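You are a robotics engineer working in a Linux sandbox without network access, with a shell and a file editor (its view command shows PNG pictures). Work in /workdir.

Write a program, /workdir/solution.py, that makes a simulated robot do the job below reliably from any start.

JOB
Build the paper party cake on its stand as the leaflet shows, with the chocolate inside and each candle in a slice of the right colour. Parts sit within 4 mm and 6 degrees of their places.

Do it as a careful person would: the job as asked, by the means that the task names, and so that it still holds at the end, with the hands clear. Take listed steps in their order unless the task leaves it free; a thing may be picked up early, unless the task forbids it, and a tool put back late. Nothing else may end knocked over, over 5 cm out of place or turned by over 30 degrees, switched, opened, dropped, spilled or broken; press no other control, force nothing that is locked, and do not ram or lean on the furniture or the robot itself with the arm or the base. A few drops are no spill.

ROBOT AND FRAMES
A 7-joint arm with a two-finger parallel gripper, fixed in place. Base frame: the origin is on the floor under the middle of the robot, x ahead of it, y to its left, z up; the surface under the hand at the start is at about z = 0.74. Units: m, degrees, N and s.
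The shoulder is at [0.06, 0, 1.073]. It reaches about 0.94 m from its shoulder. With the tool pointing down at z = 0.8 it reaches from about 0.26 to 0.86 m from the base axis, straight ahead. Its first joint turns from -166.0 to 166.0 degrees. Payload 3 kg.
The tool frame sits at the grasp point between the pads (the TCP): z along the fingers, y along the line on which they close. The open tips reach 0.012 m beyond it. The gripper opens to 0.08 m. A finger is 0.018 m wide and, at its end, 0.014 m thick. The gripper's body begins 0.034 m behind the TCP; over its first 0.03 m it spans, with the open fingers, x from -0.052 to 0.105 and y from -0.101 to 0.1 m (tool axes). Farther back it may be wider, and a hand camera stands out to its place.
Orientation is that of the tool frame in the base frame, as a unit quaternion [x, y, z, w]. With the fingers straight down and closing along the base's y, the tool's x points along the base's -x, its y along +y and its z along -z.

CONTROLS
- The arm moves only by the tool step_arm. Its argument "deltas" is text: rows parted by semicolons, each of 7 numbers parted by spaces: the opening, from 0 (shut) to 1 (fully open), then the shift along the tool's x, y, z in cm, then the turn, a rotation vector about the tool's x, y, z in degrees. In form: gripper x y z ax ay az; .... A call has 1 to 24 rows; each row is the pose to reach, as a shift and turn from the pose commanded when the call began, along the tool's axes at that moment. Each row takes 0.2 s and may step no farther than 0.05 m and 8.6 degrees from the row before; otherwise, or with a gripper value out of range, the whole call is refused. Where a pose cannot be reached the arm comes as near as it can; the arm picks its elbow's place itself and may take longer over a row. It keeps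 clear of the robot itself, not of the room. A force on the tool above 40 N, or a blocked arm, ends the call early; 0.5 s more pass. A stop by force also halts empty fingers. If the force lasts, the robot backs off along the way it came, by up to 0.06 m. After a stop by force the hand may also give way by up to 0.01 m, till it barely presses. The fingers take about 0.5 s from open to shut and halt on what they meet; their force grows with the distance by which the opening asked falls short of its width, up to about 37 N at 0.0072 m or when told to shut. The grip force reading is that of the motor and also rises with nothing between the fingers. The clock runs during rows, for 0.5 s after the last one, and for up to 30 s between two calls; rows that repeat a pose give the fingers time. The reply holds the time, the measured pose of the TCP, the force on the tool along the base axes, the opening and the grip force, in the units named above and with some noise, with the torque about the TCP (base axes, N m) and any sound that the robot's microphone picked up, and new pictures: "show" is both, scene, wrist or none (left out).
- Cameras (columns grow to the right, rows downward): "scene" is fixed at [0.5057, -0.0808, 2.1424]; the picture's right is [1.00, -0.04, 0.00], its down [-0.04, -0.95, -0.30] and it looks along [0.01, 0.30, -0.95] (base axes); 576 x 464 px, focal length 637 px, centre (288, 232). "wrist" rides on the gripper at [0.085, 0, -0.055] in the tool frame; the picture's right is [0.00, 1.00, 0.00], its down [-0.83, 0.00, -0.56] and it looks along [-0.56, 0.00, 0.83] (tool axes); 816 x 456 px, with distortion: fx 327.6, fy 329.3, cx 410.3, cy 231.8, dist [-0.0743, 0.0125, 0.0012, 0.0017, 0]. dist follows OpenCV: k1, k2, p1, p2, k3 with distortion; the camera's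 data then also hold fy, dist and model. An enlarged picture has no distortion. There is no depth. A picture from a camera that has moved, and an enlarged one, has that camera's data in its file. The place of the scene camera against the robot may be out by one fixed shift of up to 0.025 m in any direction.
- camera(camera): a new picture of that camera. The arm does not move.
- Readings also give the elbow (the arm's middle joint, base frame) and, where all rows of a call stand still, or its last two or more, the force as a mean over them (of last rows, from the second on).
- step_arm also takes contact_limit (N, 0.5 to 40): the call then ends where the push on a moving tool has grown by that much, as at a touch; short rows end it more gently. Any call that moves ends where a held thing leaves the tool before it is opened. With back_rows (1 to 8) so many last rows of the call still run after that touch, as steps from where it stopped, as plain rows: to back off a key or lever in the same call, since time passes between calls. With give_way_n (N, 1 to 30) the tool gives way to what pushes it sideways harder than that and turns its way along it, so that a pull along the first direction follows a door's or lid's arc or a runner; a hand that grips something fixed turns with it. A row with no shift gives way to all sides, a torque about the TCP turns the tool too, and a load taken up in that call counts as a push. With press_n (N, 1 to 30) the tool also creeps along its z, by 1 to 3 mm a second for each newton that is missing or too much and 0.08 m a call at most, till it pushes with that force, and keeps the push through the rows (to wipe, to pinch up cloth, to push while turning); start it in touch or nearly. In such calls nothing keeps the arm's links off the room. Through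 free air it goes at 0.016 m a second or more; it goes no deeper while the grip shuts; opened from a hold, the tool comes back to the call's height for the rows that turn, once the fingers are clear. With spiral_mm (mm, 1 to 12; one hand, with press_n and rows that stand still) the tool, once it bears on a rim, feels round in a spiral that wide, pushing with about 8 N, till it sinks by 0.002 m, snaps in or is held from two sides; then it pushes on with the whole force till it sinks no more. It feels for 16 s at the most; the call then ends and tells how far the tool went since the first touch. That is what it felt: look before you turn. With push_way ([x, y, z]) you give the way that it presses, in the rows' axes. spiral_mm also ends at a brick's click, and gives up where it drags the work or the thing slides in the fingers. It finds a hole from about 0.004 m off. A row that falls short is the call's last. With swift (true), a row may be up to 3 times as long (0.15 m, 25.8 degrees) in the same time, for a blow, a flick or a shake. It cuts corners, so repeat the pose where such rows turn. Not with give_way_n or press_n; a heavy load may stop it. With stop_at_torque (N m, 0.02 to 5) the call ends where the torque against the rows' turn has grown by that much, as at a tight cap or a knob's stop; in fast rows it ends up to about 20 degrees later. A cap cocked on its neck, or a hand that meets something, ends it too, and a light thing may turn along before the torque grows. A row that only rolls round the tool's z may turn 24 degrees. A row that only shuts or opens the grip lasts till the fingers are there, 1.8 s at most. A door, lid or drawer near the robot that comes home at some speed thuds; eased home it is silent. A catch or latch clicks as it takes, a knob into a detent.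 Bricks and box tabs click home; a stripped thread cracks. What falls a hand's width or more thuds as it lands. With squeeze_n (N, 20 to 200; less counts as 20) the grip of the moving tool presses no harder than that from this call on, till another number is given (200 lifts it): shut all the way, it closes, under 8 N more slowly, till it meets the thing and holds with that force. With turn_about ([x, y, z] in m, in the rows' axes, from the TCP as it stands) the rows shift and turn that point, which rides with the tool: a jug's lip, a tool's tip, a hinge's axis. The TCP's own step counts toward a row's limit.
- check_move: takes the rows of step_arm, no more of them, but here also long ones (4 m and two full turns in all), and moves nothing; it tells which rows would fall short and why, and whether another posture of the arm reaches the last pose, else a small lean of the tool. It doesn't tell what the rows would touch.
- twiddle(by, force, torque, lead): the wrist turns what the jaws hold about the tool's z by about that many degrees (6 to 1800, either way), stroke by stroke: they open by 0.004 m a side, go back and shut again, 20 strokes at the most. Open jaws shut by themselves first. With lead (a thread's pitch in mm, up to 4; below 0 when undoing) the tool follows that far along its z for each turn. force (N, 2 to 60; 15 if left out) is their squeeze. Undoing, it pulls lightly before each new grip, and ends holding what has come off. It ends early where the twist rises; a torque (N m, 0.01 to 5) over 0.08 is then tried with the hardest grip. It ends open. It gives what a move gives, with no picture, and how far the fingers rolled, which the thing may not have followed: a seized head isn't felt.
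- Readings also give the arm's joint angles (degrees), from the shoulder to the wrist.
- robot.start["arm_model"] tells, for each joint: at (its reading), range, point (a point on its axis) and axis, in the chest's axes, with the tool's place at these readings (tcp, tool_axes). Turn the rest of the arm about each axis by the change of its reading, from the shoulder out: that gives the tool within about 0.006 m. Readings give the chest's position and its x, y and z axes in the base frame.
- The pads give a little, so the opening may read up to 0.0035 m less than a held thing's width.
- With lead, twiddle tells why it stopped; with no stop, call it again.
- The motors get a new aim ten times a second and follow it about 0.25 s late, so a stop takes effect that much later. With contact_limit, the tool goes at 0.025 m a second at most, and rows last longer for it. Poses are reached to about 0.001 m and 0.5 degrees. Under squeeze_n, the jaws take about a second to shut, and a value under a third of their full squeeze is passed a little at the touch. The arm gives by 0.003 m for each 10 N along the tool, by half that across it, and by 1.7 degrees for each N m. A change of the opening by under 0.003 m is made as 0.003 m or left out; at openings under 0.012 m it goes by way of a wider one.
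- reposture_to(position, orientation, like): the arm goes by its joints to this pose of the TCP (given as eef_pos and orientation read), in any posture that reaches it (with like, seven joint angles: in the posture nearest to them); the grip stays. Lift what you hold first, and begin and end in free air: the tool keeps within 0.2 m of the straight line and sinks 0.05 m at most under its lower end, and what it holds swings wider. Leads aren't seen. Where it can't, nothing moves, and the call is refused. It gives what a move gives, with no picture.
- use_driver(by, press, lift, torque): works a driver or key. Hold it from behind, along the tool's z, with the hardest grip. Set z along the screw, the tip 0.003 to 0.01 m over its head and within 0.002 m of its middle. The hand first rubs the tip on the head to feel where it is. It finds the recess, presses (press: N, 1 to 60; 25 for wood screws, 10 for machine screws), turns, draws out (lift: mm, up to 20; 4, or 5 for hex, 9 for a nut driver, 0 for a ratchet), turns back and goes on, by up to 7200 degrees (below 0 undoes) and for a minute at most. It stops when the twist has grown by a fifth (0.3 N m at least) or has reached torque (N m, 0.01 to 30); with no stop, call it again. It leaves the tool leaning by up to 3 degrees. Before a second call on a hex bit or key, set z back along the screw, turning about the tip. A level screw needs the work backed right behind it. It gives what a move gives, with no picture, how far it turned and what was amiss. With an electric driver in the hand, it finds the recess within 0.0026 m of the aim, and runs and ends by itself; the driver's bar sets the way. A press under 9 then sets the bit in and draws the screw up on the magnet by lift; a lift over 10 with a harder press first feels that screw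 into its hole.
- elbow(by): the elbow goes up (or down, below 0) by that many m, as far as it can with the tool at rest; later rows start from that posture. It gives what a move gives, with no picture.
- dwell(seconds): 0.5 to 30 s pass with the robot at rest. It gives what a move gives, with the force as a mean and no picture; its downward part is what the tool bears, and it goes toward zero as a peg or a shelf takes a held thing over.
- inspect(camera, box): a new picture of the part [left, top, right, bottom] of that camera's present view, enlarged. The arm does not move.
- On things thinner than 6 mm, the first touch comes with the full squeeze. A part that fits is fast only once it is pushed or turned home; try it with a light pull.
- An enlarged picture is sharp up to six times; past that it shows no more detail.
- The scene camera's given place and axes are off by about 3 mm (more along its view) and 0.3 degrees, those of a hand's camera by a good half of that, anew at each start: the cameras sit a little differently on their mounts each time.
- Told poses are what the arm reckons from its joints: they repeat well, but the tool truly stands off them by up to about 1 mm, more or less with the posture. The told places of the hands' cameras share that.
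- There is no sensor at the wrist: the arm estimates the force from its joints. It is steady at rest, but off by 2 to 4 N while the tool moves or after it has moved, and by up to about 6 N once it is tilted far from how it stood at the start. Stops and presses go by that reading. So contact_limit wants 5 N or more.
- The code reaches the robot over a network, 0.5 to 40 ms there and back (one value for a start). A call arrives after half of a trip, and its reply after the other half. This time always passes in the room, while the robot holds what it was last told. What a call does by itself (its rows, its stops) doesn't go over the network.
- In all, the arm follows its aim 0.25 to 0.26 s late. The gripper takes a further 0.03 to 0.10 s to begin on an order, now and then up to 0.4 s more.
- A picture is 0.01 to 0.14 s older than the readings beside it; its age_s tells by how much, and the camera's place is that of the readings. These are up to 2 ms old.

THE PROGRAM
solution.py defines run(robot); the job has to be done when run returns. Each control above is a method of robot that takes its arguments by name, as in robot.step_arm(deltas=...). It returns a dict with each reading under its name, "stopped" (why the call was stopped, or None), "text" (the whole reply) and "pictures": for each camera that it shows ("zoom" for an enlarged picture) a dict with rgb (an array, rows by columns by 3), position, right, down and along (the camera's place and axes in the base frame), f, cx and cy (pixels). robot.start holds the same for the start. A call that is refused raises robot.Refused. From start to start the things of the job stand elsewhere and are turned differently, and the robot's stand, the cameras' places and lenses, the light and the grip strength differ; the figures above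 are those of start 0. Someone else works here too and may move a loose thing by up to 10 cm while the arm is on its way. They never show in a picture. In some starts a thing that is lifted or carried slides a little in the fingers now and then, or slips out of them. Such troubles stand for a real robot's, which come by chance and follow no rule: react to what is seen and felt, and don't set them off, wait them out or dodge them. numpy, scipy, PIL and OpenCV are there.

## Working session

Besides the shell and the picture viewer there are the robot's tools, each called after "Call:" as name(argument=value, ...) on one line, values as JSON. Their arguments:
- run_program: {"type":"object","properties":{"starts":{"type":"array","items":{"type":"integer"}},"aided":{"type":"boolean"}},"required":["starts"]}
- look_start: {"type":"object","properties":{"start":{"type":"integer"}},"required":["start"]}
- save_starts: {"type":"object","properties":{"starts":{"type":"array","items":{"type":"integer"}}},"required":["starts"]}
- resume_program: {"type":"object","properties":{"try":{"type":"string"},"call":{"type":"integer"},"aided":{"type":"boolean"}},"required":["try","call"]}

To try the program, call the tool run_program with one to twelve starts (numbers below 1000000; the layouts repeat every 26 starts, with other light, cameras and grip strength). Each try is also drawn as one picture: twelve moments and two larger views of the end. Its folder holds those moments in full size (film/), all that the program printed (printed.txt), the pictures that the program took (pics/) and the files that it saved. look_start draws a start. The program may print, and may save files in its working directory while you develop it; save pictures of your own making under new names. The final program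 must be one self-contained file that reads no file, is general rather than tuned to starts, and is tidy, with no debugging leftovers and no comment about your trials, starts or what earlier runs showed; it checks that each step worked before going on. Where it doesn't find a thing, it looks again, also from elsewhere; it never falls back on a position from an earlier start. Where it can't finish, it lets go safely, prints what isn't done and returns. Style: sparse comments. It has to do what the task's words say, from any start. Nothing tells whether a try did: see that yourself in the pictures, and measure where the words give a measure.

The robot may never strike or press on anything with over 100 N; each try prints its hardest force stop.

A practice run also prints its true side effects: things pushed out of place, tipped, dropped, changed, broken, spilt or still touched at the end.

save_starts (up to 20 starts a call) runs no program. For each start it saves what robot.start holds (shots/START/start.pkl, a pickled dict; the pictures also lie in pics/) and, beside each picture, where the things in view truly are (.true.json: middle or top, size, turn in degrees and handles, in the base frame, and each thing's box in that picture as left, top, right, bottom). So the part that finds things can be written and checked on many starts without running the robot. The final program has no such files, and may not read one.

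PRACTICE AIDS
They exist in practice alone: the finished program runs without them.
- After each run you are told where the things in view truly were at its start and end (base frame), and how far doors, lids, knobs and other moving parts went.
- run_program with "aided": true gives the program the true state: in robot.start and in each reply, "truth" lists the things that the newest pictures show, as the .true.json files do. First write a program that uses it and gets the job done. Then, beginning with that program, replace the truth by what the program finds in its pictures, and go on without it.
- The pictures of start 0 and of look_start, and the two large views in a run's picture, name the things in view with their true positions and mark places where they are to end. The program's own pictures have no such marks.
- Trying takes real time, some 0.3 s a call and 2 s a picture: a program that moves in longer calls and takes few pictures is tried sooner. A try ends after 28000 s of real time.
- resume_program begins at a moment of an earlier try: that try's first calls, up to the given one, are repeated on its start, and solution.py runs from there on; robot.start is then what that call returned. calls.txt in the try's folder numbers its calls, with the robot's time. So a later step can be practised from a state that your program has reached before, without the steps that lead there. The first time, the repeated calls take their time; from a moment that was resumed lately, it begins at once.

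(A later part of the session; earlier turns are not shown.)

```bash
cd /workdir; cat src/c_vision.py src/d_parts.py
```

```text
# ---------------------------------------------------------------- pictures and model fitting

class View:
    """A pinhole picture; T is the camera's pose (x right, y down, z along)."""

    def __init__(self, picture):
        axes = np.array([picture['right'], picture['down'], picture['along']], float).T
        u, _, vt = np.linalg.svd(axes)
        self.T = pose(picture['position'], u @ vt)
        self.f, self.centre = picture['f'], np.array([picture['cx'], picture['cy']]) - 0.5
        rgb = np.ascontiguousarray(picture['rgb'][..., :3], np.uint8)
        self.valid = np.ones(rgb.shape[:2], bool)
        if picture.get('dist') is not None:
            lens = np.array([[self.f, 0, self.centre[0]], [0, picture['fy'], self.centre[1]], [0, 0, 1]])
            self.centre = self.centre + (50, 20)
            ideal = np.array([[self.f, 0, self.centre[0]], [0, self.f, self.centre[1]], [0, 0, 1]])
            size = (rgb.shape[1] + 100, rgb.shape[0] + 40)
            maps = cv2.initUndistortRectifyMap(lens, np.array(picture['dist'], float), None, ideal, size, cv2.CV_32FC1)
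            self.valid = cv2.remap(np.ones(rgb.shape[:2], np.float32), *maps, cv2.INTER_LINEAR) > 0.99
            rgb = cv2.remap(rgb, *maps, cv2.INTER_CUBIC, borderMode=cv2.BORDER_REPLICATE)
        self.rgb = rgb
        self.size = np.array(rgb.shape[1::-1])
        self.blurs = {}
        self.hand = []

    @property
    def eye(self):
        return self.T[:3, 3]

    def project(self, points):
        c = apply(inv(self.T), points)
        return self.f * c[..., :2] / np.maximum(c[..., 2:], 1e-3) + self.centre

    def depth(self, points):
        return (np.asarray(points) - self.eye) @ self.T[:3, 2]

    def shows(self, pixels, margin=3):
        inside = np.all((pixels >= margin) & (pixels < self.size - 1 - margin), -1)
        u, v = np.moveaxis(np.clip(pixels, 0, self.size - 1).astype(int), -1, 0)
        return inside & self.valid[v, u]

    def silhouette(self, hulls):
        mask = np.zeros(self.valid.shape, np.uint8)
        for hull in hulls:
            if (self.depth(hull) > 0.01).sum() > 2:
                cv2.fillConvexPoly(mask, cv2.convexHull(self.project(hull[self.depth(hull) > 0.01]).astype(np.int32)), 1)
        return mask

    def blurred(self, blur):
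        """The picture on a scale that lifts dark contrasts."""
        if blur not in self.blurs:
            self.blurs[blur] = cv2.GaussianBlur(np.sqrt(self.rgb.astype(np.float32) + 20) * 20, (0, 0), 0.8 * blur)
        return self.blurs[blur]

    def edge_maps(self, shrink):
        """For eight directions, how near each pixel of the shrunken picture is to an edge across it."""
        image = cv2.resize(self.blurred(1), None, fx=shrink, fy=shrink, interpolation=cv2.INTER_AREA)
        gx, gy = (cv2.Sobel(image, cv2.CV_32F, *order) / 4 for order in ((1, 0), (0, 1)))
        whole = np.sqrt((gx ** 2 + gy ** 2).sum(2)) + 1e-3
        maps = []
        for c, s in ring(1, 0, 16)[:8, :2].tolist():
            across = norm(gx * c + gy * s, axis=2)
            strength = np.clip((across - 4) / 22, 0, 1) ** 0.7 * (across / whole) ** 10
            maps.append(np.pad(cv2.GaussianBlur(strength, (0, 0), 0.7)[2:-2, 2:-2], 2))
        return np.array(maps)


def lookup(image, pixels, border=cv2.BORDER_REPLICATE):
    return cv2.remap(image, pixels.astype(np.float32), None, cv2.INTER_LINEAR, borderMode=border)


def hidden(eye, points, solids):
    """Which points a convex solid, given by its planes, hides from the eye."""
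    out = np.zeros(len(points), bool)
    for planes in solids:
        rate = (points - eye) @ planes[:, :3].T
        cross = -(planes[:, :3] @ eye + planes[:, 3]) / np.where(np.abs(rate) < 1e-9, 1e-9, rate)
        out |= np.where(rate < -1e-9, cross, 0).max(1) < np.minimum(np.where(rate >= -1e-9, cross, 1).min(1), 1)
    return out


def visible_edges(view, shape, T, blockers=(), framed=True):
    """The shape's edge rows that the view can show, with their pixels and normals."""
    rows = shape.outline(apply(inv(T), view.eye))
    points = apply(T, rows[:, :3])
    pixels = view.project(points)
    tangent = view.project(points + rows[:, 3:6] @ T[:3, :3].T * MM) - pixels
    depth = view.depth(points)
    keep = (depth > 0.02) & (norm(tangent, axis=1) * depth > 0.2 * view.f * MM)
    if framed:
        keep &= view.shows(pixels)
    beyond = points + (points - view.eye) * 0.3 * shape.smooth
    keep[keep] = ~hidden(view.eye, beyond[keep], shape.solids_at(T))
    keep[keep] = ~hidden(view.eye, points[keep], [*view.hand, *blockers])
    return rows[keep], pixels[keep], unit(tangent[keep])[:, ::-1] * (1, -1)


def find_edges(view, shape, T, reach, blockers=()):
    """Looks for the picture's edge across each visible edge point of the shape, within reach (m)."""
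    rows, pixels, normal = visible_edges(view, shape, T, blockers)
    if len(rows) < 6:
        return None
    scale = view.f / np.median(view.depth(apply(T, rows[:, :3])))
    span = max(reach * scale, 2.0)
    blur = 1 if span < 9 else 2 if span < 20 else 3
    steps = np.arange(-int(span / blur * 1.5) - 2, int(span / blur * 1.5) + 3) * blur / 1.5
    lines = pixels[:, None] + steps[None, :, None] * normal[:, None]
    tangent = normal[:, None, ::-1] * (1, -1)
    profile = sum(lookup(view.blurred(blur), lines + k * blur * tangent) for k in (-2, 0, 2)) / 3
    change = profile[:, 2:] - profile[:, :-2]
    slope = norm(change, axis=2) * (change.sum(2) * rows[:, 7:] >= 0)
    before, middle, after = slope[:, :-2], slope[:, 1:-1], slope[:, 2:]
    peaks = (middle >= before) & (middle > after) & (middle > 4)
    merit = np.where(peaks, np.minimum(middle, 80) ** 0.7 * np.exp(-(steps[2:-2] / span) ** 2 * 1.5), 0)
    best = merit.argmax(1)
    a, b, c = (m[np.arange(len(best)), best] for m in (before, middle, after))
    offset = steps[2:-2][best] + 0.5 * (a - c) / np.minimum(a - 2 * b + c, -1e-6) * blur / 1.5
    found = merit.max(1) > 0
    offset = np.where(found, offset, 0)
    return dict(local=rows[:, :3], target=pixels + offset[:, None] * normal, normal=normal, offset=offset,
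                scale=scale, weight=rows[:, 6], trust=found * np.clip((b - 3) / 12, 0, 1))


def misfits(view, T, edges):
    """Distances (m) of the shape's edge points from the found edges, and how they change with the pose."""
    points = apply(T, edges['local'])
    pixels = view.project(points)
    xy = (pixels - view.centre) / view.f
    n = edges['normal']
    way = np.column_stack([n, -(n * xy).sum(1)]) @ view.T[:3, :3].T
    error = ((pixels - edges['target']) * n).sum(1) * view.depth(points) / view.f
    return error, np.hstack([way, np.cross(points - T[:3, 3], way)])


def doubt(mm, degrees, frame=np.eye(4), arm=np.zeros(3)):
    """A pose's covariance, from spreads along the frame's axes; it turns about a point that lies arm behind it."""
    A = np.kron(np.eye(2), frame[:3, :3])
    A[:3, 3:] = np.cross(frame[:3, :3].T, arm).T
    return A @ np.diag(np.r_[np.array(mm) * MM, np.radians(degrees)] ** 2) @ A.T


def fit(shape, view, T, spread, blockers=(), reaches=(3, 2, 1.2, 0.7, 0.5)):
    """Moves the shape onto the picture's edges; returns its pose and the share of its edges that are borne out."""
    prior, stiffness = T, inv(spread)
    for reach in reaches:
        edges = find_edges(view, shape, T, reach * MM, blockers)
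        if edges is None:
            return T, 0.0
        noise = max(0.3 * reach * MM, 0.6 / edges['scale'])
        for _ in range(3):
            error, J = misfits(view, T, edges)
            w = edges['weight'] * edges['trust'] / (noise ** 2 + error ** 2) / 3
            step = -np.linalg.solve(stiffness + J.T @ (J * w[:, None]),
                                    stiffness @ difference(prior, T) + J.T @ (w * error))
            T = nudged(T, step)
    return T, support(shape, view, T, blockers)


def support(shape, view, T, blockers=()):
    edges = find_edges(view, shape, T, 0.6 * MM, blockers)
    if edges is None:
        return 0.0
    slack = max(0.25 * MM * edges['scale'], 0.9)
    good = edges['weight'] * edges['trust'] * np.exp(-0.5 * (edges['offset'] / slack) ** 2)
    return good.sum() / max(edges['weight'].sum(), 0.12 * shape.bulk)


def search(shape, view, guesses, radius, step, blockers=(), plane=np.eye(3)[:2]):
    """Slides each guessed pose about the plane, by up to radius; returns them at their best places, best first."""
    shrink = min(1.0, 1.2 * view.depth(guesses[0][:3, 3]) / (view.f * step))
    maps = view.edge_maps(shrink)
    line = np.arange(-round(radius / step), round(radius / step) + 1) * step
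    shifts = np.array(list(itertools.product(line, line))) @ plane
    moved = (shifts @ view.T[:3, :3]).astype(np.float32)
    results = []
    for T in guesses:
        rows, _, normal = visible_edges(view, shape, T, blockers, framed=False)
        rows, normal = rows[::len(rows) // 120 + 1], normal[::len(rows) // 120 + 1]
        c = apply(inv(view.T) @ T, rows[:, :3]).astype(np.float32)[:, None] + moved
        u, v = (np.clip((view.f * c[..., k] / c[..., 2] + view.centre[k] + 0.5) * shrink, 0, maps.shape[2 - k] - 1)
                .astype(int) for k in (0, 1))
        way = np.round(heading(normal.T) / 22.5).astype(int) % 8
        score = rows[:, 6] @ maps[way[:, None], v, u] / (rows[:, 6].sum() + 5)
        results.append((score.max(), shifted(T, shifts[score.argmax()])))
    return [T for _, T in sorted(results, key=lambda result: -result[0])]


# ---------------------------------------------------------------- the kit (mm)

def stand_shape():
    shape = Shape().circle(81, 6, 120, inside=1).circle(81, -4, 120, 0.5, inside=1)
    section = ((0, 4.5), (-1, 0), (1, 0), (-1, 2.5), (1, 2.5))
    rib = Shape().solid([(x, y, z) for x in (32, 77) for y, z in section])
    for y, z in section[:3]:
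        rib.line((34, y, z), (72, y, z), 0.5, 2.7)
    for k in range(6):
        shape.join(rib, turn('z', 60 * k))
    return shape.drum((81, -4), (81, 0)).drum((81, -36), (81, 6), hides=False)


def slice_shape():
    """A wedge with its origin under the hole and x pointing outward."""
    corners = [(12.56, 36.56), (-29.5, 12.27), (-29.5, -12.27), (12.56, -36.56)]
    shape = Shape().circle(3.7, 38, 24, inside=-1)
    for z, weight, inside in ((38, 1, 0), (0, 0.4, 0), (14.7, 0.4, 1), (20.1, 0.4, -1)):
        shape.circle(75.5, z, 36, weight, -53.5, 28.96, inside)
        for a, b in zip(corners, corners[1:]):
            shape.line((*a, z), (*b, z), weight, 2, inside)
    for a in corners:
        shape.line((*a, 0), (*a, 38), 0.5)
    arc = [75.5 * flat(a)[:2] - (53.5, 0) for a in np.linspace(-28.96, 28.96, 9)]
    return shape.solid([(*a, z) for a in arc + corners[1:3] for z in (0, 38)])


def box_shape():
    shape = Shape().circle(29, 44, 72).circle(25.9, 43, 72, inside=-1).cone(29, 9.5, 29, 44, 16)
    shape.circle(29, 9.5, 60, 0.5).circle(29, 15.9, 60, 0.5)
    return shape.drum((29, 9.5), (29, 42.5)).drum((23, 0), (23, 9.5)).drum((29, 42), (29, 44), hides=False)


def chocolate_shape():
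    profile = ((13.7, 0), (13.9, 10.8), (11.7, 14.6), (2.4, 19.2))
    shape = Shape(smooth=True).cone(*profile[0], *profile[1], 10).cone(*profile[1], *profile[2], 4)
    shape.cone(*profile[2], *profile[3], 5)
    for r, z in profile:
        shape.circle(r, z, 48, 0.7)
    return shape.drum(*profile)


def lid_shape():
    shape = Shape().circle(29, 14, 72).circle(29, 5.9, 72, 0.5).cone(29, 5.9, 29, 14, 4)
    shape.cone(3.46, 15, 3.46, 22.7, 6).circle(3.46, 15, 16, 0.5).circle(1.94, 24, 10, 0.3)
    return shape.drum((29, 5.9), (29, 14), (28, 15)).drum((3.46, 15), (3.46, 22.7), (1.94, 24)).drum((25, 0), (25, 6))


def top_shape():
    shape = Shape().circle(18, 24, 60).circle(3.8, 24, 24, inside=-1).circle(18, 0, 48, 0.5).cone(18, 0, 18, 24, 12)
    return shape.drum((18, 0), (18, 24))


def stick_shape(height):
    shape = Shape().cone(3.47, 1.3, 3.47, height, int(height / 2)).circle(3.47, 1.3, 24).circle(1.94, 0, 16)
    return shape.drum((1.94, 0), (3.47, 1.3), (3.47, height))


def candle_shape():
    shape = stick_shape(52.1).circle(3.47, 52.1, 16).cone(1, 52.6, 3, 56.7, 3).cone(3, 56.7, 0.4, 66, 6)
    return shape.drum((1, 52.1), (3, 56.7), (0.4, 66))


def star_shape():
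    """The star lies in the plane of x and z."""
    shape = stick_shape(42)
    points = np.array([(8.53 if k % 2 else 19) * flat(90 + 36 * k)[[0, 2, 1]] + (0, 0, 50.2) for k in range(10)])
    half = np.array([0, 3.6, 0])
    shape.loop(points - half).loop(points + half)
    for k, point in enumerate(points):
        shape.line(point - half, point + half, 0.5)
        if k % 2 == 0:
            shape.solid([p + h for p in (points[k - 1], point, points[k + 1], points.mean(0)) for h in (half, -half)])
    return shape


def holder_shape():
    square = np.array([(-1, -1, 0), (1, -1, 0), (1, 1, 0), (-1, 1, 0)])
    shape = Shape().loop(square * 11 + UP * 14, 0.5).loop(square * 11, 0.3)
    return shape.solid(cuboid((-11, 11), (-11, 11), (0, 14)))


def leaflet_shape():
    """An A3 board with its lower edge along x, leaning back toward y."""
    rise = flat(60)[[2, 0, 1]]
    left, right = np.array([(-210, 0, 8), (210, 0, 8)])
    shape = Shape().loop([left, right, right + rise * 297, left + rise * 297], step=6, inside=1)
    for low in range(0, 297, 9):
        face = [side + rise * up for side in (left, right) for up in (low, low + 9)]
        shape.solid(face + [(p[0], 170, 0) for p in face], hides=False)
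    return shape


class Kind:
    """period: the turn after which it looks the same (0 if round)
    grips: middle (x, y), heading of the closing line, width
    tips: heights of the fingertips over its foot, the best first
    entry, rim: how far over its seat it first meets the cake, and how high the cake then stands round it
    give: how far it is squashed by each newton of grip; housed: its shape with the holder in which it stands
    """

    def __init__(self, name, shape, period=0, grips=(), tips=(), entry=0, rim=0, give=0, housed=None):
        self.name, self.shape, self.period, self.grips, self.tips = name, shape, period, grips, tips
        self.entry, self.rim, self.give, self.housed = entry * MM, rim * MM, give * MM, housed
        self.height = shape.corners[:, 2].max()
        self.skin = np.vstack([skin_of(hull, 6 * MM) for hull in shape.hulls]) if grips else None


STAND = Kind('stand', stand_shape(), 60)
HOLDER = Kind('holder', holder_shape(), 90)
LEAFLET = Kind('leaflet', leaflet_shape(), 360)
MAT = Kind('mat', Shape().solid(cuboid((-390, 390), (-215, 115), (-9, 0)), hides=False), 360)
OTHER_WORK = Kind('other work', Shape().solid(cuboid((490, 700), (-20, 400), (-9, 120)), hides=False), 360)
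SLICE = Kind('slice', slice_shape(), 360, [(-3.75, 0, 0, 51.5), (-3.3, -9.1, 120, 63.3), (-3.3, 9.1, 60, 63.3)],
             (20, 28), 38, 6, 0.135)
BOX = Kind('round tier box', box_shape(), 0, [(0, 0, 0, 58)], (24, 34), 10, 10, 0.03)
CHOCOLATE = Kind('chocolate', chocolate_shape(), 0, [(0, 0, 0, 28)], (6,), 31, 31)
LID = Kind('lid', lid_shape(), 0, [(0, 0, 0, 58)], (8.5, 10.5), 5.9, 5.9, 0.1)
TOP = Kind('top tier', top_shape(), 0, [(0, 0, 0, 36)], (7, 14), 9, 0, 0.045)
STAR = Kind('star', star_shape(), 180, [(0, 0, 90, 7.2)], (41,), 14, 14, 0, star_shape().join(HOLDER.shape))
CANDLE = Kind('candle', candle_shape(), 0, [(0, 0, 0, 7)], (32, 40), 14, 14, 0, candle_shape().join(HOLDER.shape))

STEPS = ((SLICE, 'pink', 3), (SLICE, 'brown', 3), (BOX, 'teal', 1), (CHOCOLATE, 'gold', 1), (LID, 'white', 1),
         (TOP, 'pink', 1), (STAR, 'gold', 1), (CANDLE, 'blue', 3), (CANDLE, 'gold', 3))
BAYS = dict(pink=(270, 30, 150), brown=(90, 210, 330))
BAY_RADIUS = 54.3 * MM
CANDLE_GOES_IN = dict(blue='pink', gold='brown')
STACK = {BOX: (STAND, 28), CHOCOLATE: (BOX, 13), LID: (BOX, 38.1), TOP: (LID, 15), STAR: (TOP, 10),
         CANDLE: (SLICE, 24)}
PLATE = 36 * MM  # the stand's floor over the mat
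MAT_THICKNESS = 9 * MM
TABLE_HEIGHT = 0.74

# ranges of hue, saturation and value, and the size of a patch (mm)
COLOURS = dict(pink=((-35, 12), (0.2, 0.62), (0.3, 9), 36), brown=((5, 32), (0.45, 1), (0.08, 0.68), 50),
               teal=((140, 185), (0.36, 1), (0.42, 9), 50), gold=((36, 66), (0.62, 1), (0.2, 9), 14),
               white=((-60, 300), (0, 0.2), (0.7, 9), 50), blue=((190, 235), (0.4, 1), (0.12, 9), 14),
               pale=((62, 175), (0.04, 0.24), (0.6, 9), 150), mat=((130, 195), (0.14, 0.6), (0.12, 0.7), 0))
STAND_TINT = np.array([0.96, 1.07, 0.97])
MAT_VALUE = 0.45


def colour_masks(view, gains=1.0):
    """For each named colour, where the picture shows it; the mat sets the brightness."""
    rgb = cv2.GaussianBlur(view.rgb, (0, 0), 0.7) * gains / 255
    h, s, v = np.moveaxis(cv2.cvtColor(rgb.astype(np.float32), cv2.COLOR_RGB2HSV), 2, 0)
    h = (h + 60) % 360 - 60
    mat = (h > 130) & (h < 195) & (s > 0.14) & (v > 0.15) & view.valid
    v = v * (MAT_VALUE / np.median(v[mat]) if mat.mean() > 0.02 else 1)
    return {name: np.all([view.valid] + [(c >= low) & (c <= high) for c, (low, high) in zip((h, s, v), ranges[:3])], 0)
            for name, ranges in COLOURS.items()}


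def spots(view, mask, frame, reach, size, least):
    """Places on the frame's level, within reach (x, y), where the mask covers a patch of that size; best first."""
    x, y = (np.arange(-r, r, 2 * MM) for r in reach)
    grid = apply(frame, np.stack([*np.meshgrid(x, y), np.zeros((len(y), len(x)))], -1))
    cover = lookup(mask.astype(np.float32), view.project(grid), cv2.BORDER_CONSTANT)
    cover = cv2.GaussianBlur(cover, (0, 0), size / 7)
    peaks = (cover > least) & (cover == ndimage.maximum_filter(cover, int(size / 2) | 1))
    return list(grid[peaks][np.argsort(-cover[peaks])])
```

```bash
cd /workdir; cat src/e_arm.py src/f_table.py
```

```text
# ---------------------------------------------------------------- hand and arm

DOWN = pose(R=np.diag([-1.0, 1.0, -1.0]))  # fingers down, camera looking along x
WIDEST = 80 * MM
SQUEEZE = 20
LIGHT_GRIP = 2.7
TOUCH = 6
MOST_CALLS = 2500

FINGER = Shape().solid(cuboid((-9, 9), (0, 14), (-6, 12))).solid(
    [*cuboid((-9, 9), (2, 15), [-6]), *cuboid((-11, 11), (10, 26), (-24, -34))])
PALM = Shape().solid([*cuboid((-20, 20), (-98, 98), [-34]), *cuboid((-27, 27), (-102, 102), [-55]),
                      *cuboid((-33, 33), (-103, 103), [-100])]).solid(cuboid((-53, -20), (-15, 15), (-84, -41)))
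FINGER_SKIN = np.vstack([skin_of(hull, step * MM) for hull, step in zip(FINGER.hulls, (3.5, 6))])
BODY_SKIN = np.vstack([skin_of(hull, 9 * MM) for hull in PALM.hulls] + [
    skin_of(cuboid(*sides), step) * MM for *sides, step in (
        ((70, 106), (-16, 16), (-82, -43), 9), ((30, 75), (-12, 12), (-105, -65), 12),
        ((-52, 52), (-90, 90), (-165, -100), 30), ((-55, 55), (-55, 55), (-290, -165), 40))])
WRIST_SKIN = skin_of(cuboid((-150, -30), (-80, 80), (-265, -150)), 18) * MM  # x points away from the forearm


class Setback(Exception):
    """A step went wrong and can be tried again."""


class Stuck(Exception):
    """The job can't go on."""


def jaws(opening):
    return [turn('z', side) @ pose((0, opening / 2, 0)) for side in (0, 180)]


def finger_skin(opening):
    return np.vstack([apply(jaw, FINGER_SKIN) for jaw in jaws(opening)])


class Arm:
    def __init__(self, robot):
        self.robot, self.state, self.calls = robot, robot.start, 0
        self.aim, self.grip = self.pose, 1.0
        self.lens = robot.start['pictures']['wrist']
        self.mount, self.fix = inv(self.pose) @ View(self.lens).T, np.eye(4)
        model = robot.start['arm_model']
        _, shoulder, _, elbow, wrist, _, _ = np.array(model['point'])
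        self.shoulder = shoulder + robot.start['chest position']
        self.upper, self.fore = norm(elbow - shoulder), norm(wrist - elbow)
        self.kink = np.arccos(unit(wrist - elbow) @ model['axis'][4])
        self.length = (model['tcp'] - wrist) @ model['axis'][6]
        self.offset = np.sqrt(((model['tcp'] - wrist) ** 2).sum() - self.length ** 2)
        self.twist_middle, self.twist_span = np.mean(model['range'][6]), np.ptp(model['range'][6]) / 2

    @property
    def pose(self):
        return pose(self.state['eef_pos'], Rotation.from_quat(self.state['orientation']).as_matrix())

    @property
    def opening(self):
        return self.state['opening']

    def call(self, name, **arguments):
        self.calls += 1
        if self.calls > MOST_CALLS:
            raise Stuck('too many attempts')
        reply = getattr(self.robot, name)(**arguments)
        if 'eef_pos' in reply:
            self.state = reply
        return reply

    def posture(self, poses):
        """With the elbow up: the reach to spare (m), the wrist's bend, and its twist from the middle of its range."""
        z = poses[:, :3, 2]
        hub = poses[:, :3, 3] - self.length * z - self.shoulder
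        forearm = unit(hub * (1, 1, 0)) - 0.4 * UP
        for _ in range(4):
            side = unit(forearm - z * (forearm * z).sum(1, keepdims=True))
            wrist = hub - self.offset * side
            far = norm(wrist, axis=1, keepdims=True)
            fold = np.arccos(np.clip((self.fore ** 2 + far ** 2 - self.upper ** 2) / (2 * self.fore * far), -1, 1))
            slope = np.arcsin(wrist[:, 2:] / far) - fold - self.kink
            forearm = unit(wrist * (1, 1, 0)) * np.cos(slope) + UP * np.sin(slope)
        twist = heading([-(side * poses[:, :3, 0]).sum(1), (side * poses[:, :3, 1]).sum(1)])
        bend = np.degrees(np.arccos(np.clip((forearm * z).sum(1), -1, 1)))
        return self.upper + self.fore - far[:, 0], bend, wrap(twist - self.twist_middle)

    def strain(self, poses, slack=0.0):
        """A cost for each pose, infinite where the arm can't take it."""
        spare, bend, twist = self.posture(poses)
        play = self.twist_span - np.abs(twist)
        cost = np.clip(1 - spare / 0.025, 0, 1) * 3 + np.clip(1 - bend / 35, 0, 1) * 4 + np.clip(1 - play / 45, 0, 1) * 3
        able = (spare > 0.004 - 0.002 * slack) & (spare < 0.44) & (bend > 12 - 4 * slack) & (play > 16 - 8 * slack)
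        return np.where(able, cost, np.inf)

    def unfold(self, T):
        """Place, lean and heading, the last counted the way that the wrist can turn."""
        axis = np.cross(-UP, T[:3, 2])
        lean = unit(axis) * np.arctan2(norm(axis), -T[2, 2])
        facing = heading(-rotmat(-lean) @ T[:3, 0])
        near = heading(T[:3, 3] - self.shoulder) - self.twist_middle - self.posture(T[None])[2][0]
        return np.r_[T[:3, 3], lean, np.radians(near + wrap(facing - near))]

    def between(self, A, B, step=0.03):
        a, b = self.unfold(A), self.unfold(B)
        turned = np.degrees(norm(b[3:6] - a[3:6]) + abs(b[6] - a[6]))
        n = int(max(apart(A, B) / step, turned / 7)) + 1
        return [pose(c[:3], rotmat(c[3:6])) @ turn('z', np.degrees(c[6])) @ DOWN for c in np.linspace(a, b, n + 1)[1:]]

    def follow(self, path, **options):
        """Runs through the poses; returns why it was stopped, if it was."""
        for first in range(0, len(path), 20):
            part = path[first:first + 20]
            rows = [(self.grip, *(100 * T[:3, 3]), *np.degrees(rotvec(T))) for T in inv(self.aim) @ np.array(part)]
            deltas = ';'.join(' '.join(f'{value:.4f}' for value in row) for row in rows)
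            stopped = self.call('step_arm', deltas=deltas, squeeze_n=SQUEEZE, **options)['stopped']
            if stopped or apart(part[-1], self.pose) > 5 * MM:
                self.aim = self.pose
                return stopped or 'fell short'
            self.aim = nudged(part[-1], 0.4 * difference(part[-1], self.pose))
        return None

    def move(self, T, step=0.02, **options):
        return self.follow(self.between(self.aim, T, step) + [T], **options)

    def open_to(self, width):
        self.grip = float(np.clip(width / WIDEST, 0, 1))
        self.follow([self.aim] * 2)

    def pinch(self, width, give):
        """Grips a soft part lightly: an opening a millimetre under its width would crush it."""
        for _ in range(6):
            self.open_to(width + 4.5 * MM)
            self.open_to(width - 0.85 * MM)
            if self.state['grip_force'] > LIGHT_GRIP:
                return True
            width = min(width, self.opening + self.state['grip_force'] * give)
        return False

    def clasp(self, width):
        """Grips a firm part with the least steady squeeze."""
        self.open_to(0)
        return width - 4 * MM < self.opening < width + 2 * MM

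    def raise_elbow(self):
        across = np.cross(UP, unit((self.pose[:3, 3] - self.length * self.pose[:3, 2] - self.shoulder) * (1, 1, 0)))
        if abs((self.state['elbow'] - self.shoulder) @ across) > 0.06:
            self.call('elbow', by=0.2)
            self.aim = self.pose

    def look(self, points=None):
        """A picture of the hand's camera, enlarged about the points if any are given."""
        size = np.array(self.lens['rgb'].shape[1::-1])
        share = 1.0
        if points is not None:
            c = apply(inv(self.pose @ self.mount @ self.fix), points)
            xy = np.clip(c[:, :2] / np.maximum(c[:, 2:], 0.02), -1.5, 1.5)
            xy = xy * np.polyval([*self.lens['dist'][1::-1], 1], (xy ** 2).sum(1, keepdims=True))
            pixels = np.clip(xy * (self.lens['f'], self.lens['fy']) + (self.lens['cx'], self.lens['cy']), 0, size)
            share = max((np.ptp(pixels, axis=0) / size).max() + 0.04, 1 / 6)
        if share < 0.9:
            half = share * size / 2
            middle = np.clip((pixels.min(0) + pixels.max(0)) / 2, half, size - half)
            box = [int(value) for value in (*(middle - half), *(middle + half))]
            view = View(self.call('inspect', camera='wrist', box=box)['pictures']['zoom'])
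        else:
            view = View(self.call('camera', camera='wrist')['pictures']['wrist'])
        view.tool = pose(self.pose[:3, 3], (view.T @ inv(self.mount))[:3, :3])
        view.T = view.tool @ self.mount @ self.fix
        solids = PALM.solids_at(view.tool) + [s for jaw in jaws(self.opening) for s in FINGER.solids_at(view.tool @ jaw)]
        view.hand = [planes - (0, 0, 0, 1.2 * MM) for planes in solids]
        return view

    def facing(self, point, distance, bearing, slope):
        """The tool's pose from which the camera looks at the point, down by slope degrees."""
        T = turn('z', bearing) @ DOWN @ turn('y', slope - np.degrees(np.arcsin(self.mount[2, 2])))
        camera = T @ self.mount
        return shifted(T, point - camera[:3, 2] * distance - camera[:3, 3])


class Relief:
    """The heights of all that stands on the table, widened by a tight, a fair and a wide margin."""
    TIGHT, FAIR, WIDE = range(3)
    CORNER = np.array([-0.7, -0.45, 0.0])

    def __init__(self, mat, hulls):
        self.frame = shifted(inv(mat), -self.CORNER)
        heights = np.full((1000, 1400), -MAT_THICKNESS, np.float32)
        for hull in sorted((apply(self.frame, hull) for hull in hulls), key=lambda hull: hull[:, 2].max()):
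            outline = cv2.convexHull((hull[:, :2] / MM * 16).astype(np.int32))
            cv2.fillConvexPoly(heights, outline, float(hull[:, 2].max()), shift=4)
        self.maps = []
        for size in (3, 7, 11):
            heights = cv2.dilate(heights, cv2.getStructuringElement(cv2.MORPH_ELLIPSE, (size, size)))
            self.maps.append(heights)

    def room(self, poses, points):
        """For each margin and pose, the least height of the points over the relief."""
        M = (self.frame @ poses).astype(np.float32)
        x, y, z = np.moveaxis(M[:, :3, :3] @ points.T.astype(np.float32) + M[:, :3, 3:], 1, 0)
        cells = np.clip(y / MM + 0.5, 0, 999).astype(int) * 1400 + np.clip(x / MM + 0.5, 0, 1399).astype(int)
        return np.array([(z - heights.take(cells)).min(1) for heights in self.maps])


# ---------------------------------------------------------------- what is where

BORNE_OUT = 0.6


class Thing:
    def __init__(self, kind, colour='', T=None):
        self.kind, self.colour, self.T = kind, colour, T
        self.seat = None  # its place in the cake, once it is there

    def __str__(self):
        return f'{self.colour} {self.kind.name}'.replace('gold candle', 'yellow candle')

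    @property
    def hulls(self):
        return [apply(self.T, hull) for hull in self.kind.shape.hulls]

    @property
    def corners(self):
        return apply(self.T, self.kind.shape.corners)

    @property
    def solids(self):
        return self.kind.shape.solids_at(self.T)


class Table:
    """Finds the things, keeps their places, and moves the hand among them."""

    def __init__(self, arm):
        self.arm = arm
        self.stand, self.mat, self.leaflet = Thing(STAND), Thing(MAT), Thing(LEAFLET)
        self.fixtures = [self.stand, self.mat, self.leaflet]
        self.parts = [Thing(kind, colour) for kind, colour, count in STEPS for _ in range(count)]
        self.held = self.in_hand = None
        self.gains = 1.0

    def things(self, but=()):
        return [thing for thing in self.fixtures + self.parts
                if thing.T is not None and thing is not self.held and thing not in but]

    def blockers(self, *but):
        return [planes for thing in self.things(but) for planes in thing.solids]

    def relief(self, *but):
        return Relief(self.mat.T, [hull for thing in self.things(but) for hull in thing.hulls])

    def missing(self):
        return [part for part in self.parts if part.T is None]

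    # -- moving about

    def body_room(self, relief, poses):
        twists = self.arm.posture(poses)[2] + self.arm.twist_middle
        wrists = poses @ np.array([turn('z', 180 - twist) for twist in twists])
        return np.minimum(relief.room(poses, BODY_SKIN), relief.room(wrists, WRIST_SKIN))

    def awkwardness(self, relief, poses, opening):
        """A cost for standing in each pose, infinite where the hand would touch something or can't get."""
        cost = self.arm.strain(poses)
        able = np.isfinite(cost)
        if able.any():
            tips = relief.room(poses[able], finger_skin(opening)) < 0.8 * MM
            body = self.body_room(relief, poses[able])
            cost[able] += np.where(tips[Relief.TIGHT] | (body[Relief.FAIR] < 3 * MM), np.inf,
                                   4 * tips[Relief.FAIR] + tips[Relief.WIDE] + 3 * (body[Relief.WIDE] < 8 * MM))
        return cost

    def route(self, relief, goal):
        """Straight up, across as low as is safe, and straight down."""
        start = self.arm.aim
        load = finger_skin(max(self.arm.opening, self.arm.grip * WIDEST))
        if self.held:
            load = np.vstack([load, apply(self.in_hand, self.held.kind.skin)])
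        lowest = min(apply(T, load)[:, 2].min() - T[2, 3] for T in (start, goal))
        least = max(min(start[2, 3], goal[2, 3]), self.mat.T[2, 3] + 0.052 - lowest)
        hub = pose(apply(self.mat.T, (0, -0.14, 0))) @ turn('z', heading(self.mat.T[:3, 1])) @ DOWN
        for corners in ([start, goal], [start, hub, goal]):
            for height in least + np.r_[0:0.06:0.01, 0.06:0.32:0.02]:
                tops = [shifted(T, UP * max(height - T[2, 3], 0)) for T in corners]
                across = tops[:1] + [T for A, B in zip(tops, tops[1:]) for T in self.arm.between(A, B)]
                checked = np.array([T for A, B in zip(across, across[1:]) for T in self.arm.between(A, B, 0.012)] + tops)
                if (np.isfinite(self.arm.strain(checked, slack=1)).all()
                        and relief.room(checked, load)[Relief.WIDE].min() > 7 * MM
                        and self.body_room(relief, checked)[Relief.WIDE].min() > 8 * MM):
                    return self.arm.between(start, tops[0], 0.02) + across + tops[-1:] + self.arm.between(
                        tops[-1], goal, 0.02) + [goal]
        return None

    def run_path(self, path):
        stopped = self.arm.follow(path)
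        if stopped:
            raise Setback(f'the move was stopped: {stopped}')
        self.arm.raise_elbow()

    def travel(self, goal):
        path = self.route(self.relief(), goal)
        if path is None:
            raise Setback('no clear way')
        self.run_path(path)

    def view_from_near(self, point, distance, aside=0, slope=65):
        """Takes the camera where it sees the point, as nearly as it can from the asked side and slope."""
        outward = heading(point - self.arm.shoulder)
        options = np.array(list(itertools.product(range(-180, 180, 15), (0, -10, 10, -20), (1, 1.2, 1.5))))
        poses = np.array([self.arm.facing(point, distance * far, outward + aside + bearing, slope + steeper)
                          for bearing, steeper, far in options])
        relief = self.relief()
        cost = np.abs(options - (0, 0, 1)) @ (1 / 15, 1 / 6, 10) + self.awkwardness(relief, poses, WIDEST)
        for k in np.argsort(cost)[:12]:
            if np.isfinite(cost[k]) and (path := self.route(relief, poses[k])):
                self.run_path(path)
                return True
        return False

    # -- the fixed things

    def stand_spots(self, view):
        level = pose(self.arm.shoulder * (1, 1, 0) + UP * (TABLE_HEIGHT + MAT_THICKNESS + PLATE))
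        found = spots(view, colour_masks(view)['pale'], level, (0.9, 0.9), COLOURS['pale'][3], 0.3)
        return [spot for spot in found if 0.35 < norm(spot - level[:3, 3]) < 0.85][:3]

    def spot_stand(self, view, spot):
        guesses = search(STAND.shape, view, [pose(spot) @ turn('z', a) for a in range(0, 60, 4)], 0.045, 2.5 * MM)
        return max((fit(STAND.shape, view, T, doubt((4, 4, 6), (1, 1, 3)), reaches=(6, 4, 3, 2, 1.2, 0.7))
                    for T in guesses[:3]), key=lambda result: result[1])

    def find_stand(self):
        arm, pictures = self.arm, self.arm.robot.start['pictures']
        hints = [spot for name in ('wrist', 'scene') for spot in self.stand_spots(View(pictures[name]))]
        ahead = heading(arm.pose[:3, 3] - arm.shoulder)
        hints += [flat(ahead + a) * 0.65 + UP * TABLE_HEIGHT for a in (0, 40, -40, 80, -80)]
        for hint in hints:
            goal = arm.facing(hint, 0.42, heading(hint - arm.shoulder), 56)
            goal[2, 3] = max(goal[2, 3], TABLE_HEIGHT + 0.31)
            if not np.isfinite(arm.strain(goal[None])[0]):
                continue
            arm.raise_elbow()
            arm.move(goal, 0.03)
            view = arm.look()
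            for spot in self.stand_spots(view):
                T, share = self.spot_stand(view, spot)
                if share > BORNE_OUT:
                    self.stand.T = level(T)
                    return view
        raise Stuck('the stand was not found')

    def lay_out(self, view):
        """Takes the mat's turn and the light's tint from a picture of the stand."""
        floor = lookup(view.rgb, view.project(apply(self.stand.T, ring(20, 0, 40) * MM))[None])[0]
        tint = np.median(floor, axis=0)
        self.gains = STAND_TINT * tint.mean() / tint
        mask = colour_masks(view, self.gains)['mat'].astype(np.float32)
        (x0, y0, _), (x1, y1, _) = MAT.shape.corners.min(0), MAT.shape.corners.max(0)
        grid = cuboid(np.linspace(x0, x1, 40), np.linspace(y0, y1, 20), [-PLATE])
        self.stand.T = max((self.stand.T @ turn('z', a) for a in range(0, 360, 60)), key=lambda T: lookup(
            mask, view.project(apply(T, grid))[None], cv2.BORDER_CONSTANT).mean())
        self.mat.T = self.stand.T @ pose(-UP * PLATE)
        self.fixtures.append(Thing(OTHER_WORK, T=self.mat.T))

    def find_leaflet(self, view):
        behind = self.mat.T @ pose((0.05, 0.2, -MAT_THICKNESS))
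        guesses = search(LEAFLET.shape, view, [behind @ turn('z', a) for a in range(-45, 46, 2)], 0.16, 4 * MM)
        T, share = max((fit(LEAFLET.shape, view, T, doubt((10, 10, 2), (0.5, 0.2, 3)), reaches=(8, 5, 3, 2, 1))
                        for T in guesses[:5]), key=lambda result: result[1])
        if share > 0.5:
            self.leaflet.T = T
        else:
            self.fixtures += [Thing(LEAFLET, T=self.mat.T @ pose((x, 0.115, -MAT_THICKNESS))) for x in (-0.05, 0.2)]

    def calibrate(self):
        """Finds how the camera really sits on the hand, from views of the stand from all round."""
        rows, misses = [np.eye(12)[6:] / np.repeat((3 * MM, np.radians(0.3)), 3)[:, None]], [np.zeros(6)]
        scale = np.repeat((0.4 * MM, np.radians(0.12)), 3)
        for view_point in ((0.34, 0, 50), (0.26, -50, 85), (0.18, -95, 60), (0.18, -10, 50), (0.3, 45, 55),
                           (0.18, 100, 80), (0.22, 170, 70)):
            if not self.view_from_near(self.stand.T[:3, 3], *view_point):
                continue
            view = self.arm.look(self.stand.corners)
            T, share = self.spot_stand(view, self.stand.T[:3, 3])
            T = T @ turn('z', -60 * round(heading((inv(self.stand.T) @ T)[:2, 0]) / 60))
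            if share > BORNE_OUT:
                T, _ = fit(STAND.shape, view, T, doubt((9, 9, 9), (3, 3, 3)), reaches=(1, 0.7, 0.5))
                R = view.T[:3, :3]
                moves = np.block([[R, np.cross(R.T, T[:3, 3] - view.eye).T], [np.zeros((3, 3)), R]])
                rows.append(np.hstack([np.eye(6), -moves]) / scale[:, None])
                misses.append(difference(self.stand.T, T) / scale)
        if len(rows) < 4:
            raise Stuck('the stand was seen too seldom to set the camera by')
        rows.append(np.eye(12)[3:5] / np.radians(0.05))
        x = np.linalg.lstsq(np.vstack(rows), np.concatenate(misses + [np.zeros(2)]), rcond=None)[0]
        self.stand.T = level(nudged(self.stand.T, x[:6]))
        self.mat.T = self.stand.T @ pose(-UP * PLATE)
        self.arm.fix = nudged(np.eye(4), x[6:])

    # -- the loose parts

    def rests(self, kind, eye, spot):
        """Poses in which a part may stand on that line of sight: on the mat, on the table, or across the mat's edge."""
        frame = self.mat.T
        middle = eye + (spot - eye) * (frame[2, 3] + 0.6 * kind.height - eye[2]) / (spot[2] - eye[2])
        place = apply(inv(frame), middle)[:2]
        beyond = np.r_[place - MAT.shape.corners.max(0)[:2], MAT.shape.corners.min(0)[:2] - place]
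        ways = [(np.eye(4), 0.0)] * int(beyond.max() < 0.02) + [(np.eye(4), -MAT_THICKNESS)] * int(beyond.max() > -0.01)
        if not kind.housed:
            ways += [(turn('z', 90 * k) @ turn('y', lean), -MAT_THICKNESS)
                     for k in range(4) if abs(beyond[k]) < 0.045 for lean in (12, 24)]
        poses = []
        for lean, ground in ways:
            for yaw in range(0, kind.period, 10) if kind.period and not kind.housed else [0]:
                T = lean @ turn('z', yaw)
                foot = place - T[:2, 2] * 0.6 * kind.height
                poses.append(frame @ shifted(T, (*foot, ground - apply(T, kind.shape.corners)[:, 2].min())))
        return poses

    def locate(self, kind, view, spot):
        shape, blockers = kind.housed or kind.shape, self.blockers()
        near = [planes for thing in self.things() if norm(thing.T[:3, 3] - spot) < 0.15 for planes in thing.solids]
        guesses = search(shape, view, self.rests(kind, view.eye, spot), 0.03, 1.5 * MM, near)
        results = [fit(shape, view, T, doubt((3, 3, 3), (6, 6, 6)) if tilt(T) > 1 else doubt((3, 3, 1), (1.5, 1.5, 6)), blockers)
                   for T in guesses[:4]]
        return (*max(results, key=lambda result: result[1]), kind)

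    def coverage(self, view, mask, kind, T):
        """How much of the part's outline the mask fills."""
        inside = view.silhouette([apply(T, hull) for hull in kind.shape.hulls]) > 0
        return (mask & inside).sum() / max(inside.sum(), 1)

    def scan(self):
        """Looks closely at each patch of colour that might be a missing part."""
        wide = self.arm.look()
        masks = colour_masks(wide, self.gains)
        frame = self.mat.T @ pose((0, -0.02, 0.025))
        for colour in ('pink', 'brown', 'white', 'blue', 'gold', 'teal'):
            def unexplained():
                known = wide.silhouette([hull for thing in self.things([self.mat]) for hull in thing.hulls])
                return cv2.dilate(known, np.ones((5, 5), np.uint8)) == 0

            kinds = [kind for kind, shade, _ in STEPS if shade == colour]
            for spot in spots(wide, masks[colour] & unexplained(), frame, (0.5, 0.28), COLOURS[colour][3], 0.12)[:10]:
                wanted = [part for part in self.missing() if part.colour == colour]
                pixel = wide.project(spot[None])
                if (not wanted or unit(spot - wide.eye)[2] > -0.62 or not wide.shows(pixel, 25)[0]
                        or not lookup(unexplained().astype(np.uint8), pixel[None])[0, 0]):
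                    continue
                view = self.arm.look(spot + cuboid((-45, 45), (-45, 45), (-25, 35)) * MM)
                T, share, kind = max((self.locate(kind, view, spot) for kind in kinds), key=lambda result: result[1])
                wanted = [part for part in wanted if part.kind is kind]
                new = all(apart(part.T, T) > 0.015 for part in self.things() if part in self.parts)
                if wanted and new and share > BORNE_OUT and self.coverage(wide, masks[colour], kind, T) > 0.12:
                    wanted[0].T = T
                    if kind.housed and not any(t.kind is HOLDER and apart(t.T, T) < 0.02 for t in self.fixtures):
                        self.fixtures.append(Thing(HOLDER, T=level(T)))

    def survey(self, first=None):
        """Looks about, and again from other sides, until no part is missing."""
        points = [apply(self.mat.T, (x, -0.03, 0)) for x in (0.26, 0, -0.26)]
        if first is not None:
            points = [first] + sorted(points, key=lambda point: norm(point - first))
        for aside in (0, 60, -60):
            for point in points:
                if self.missing() and self.view_from_near(point, 0.34, aside, 65):
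                    self.scan()

    def get_bearings(self):
        view = self.find_stand()
        self.lay_out(view)
        self.find_leaflet(view)
        self.calibrate()
        self.survey()
```

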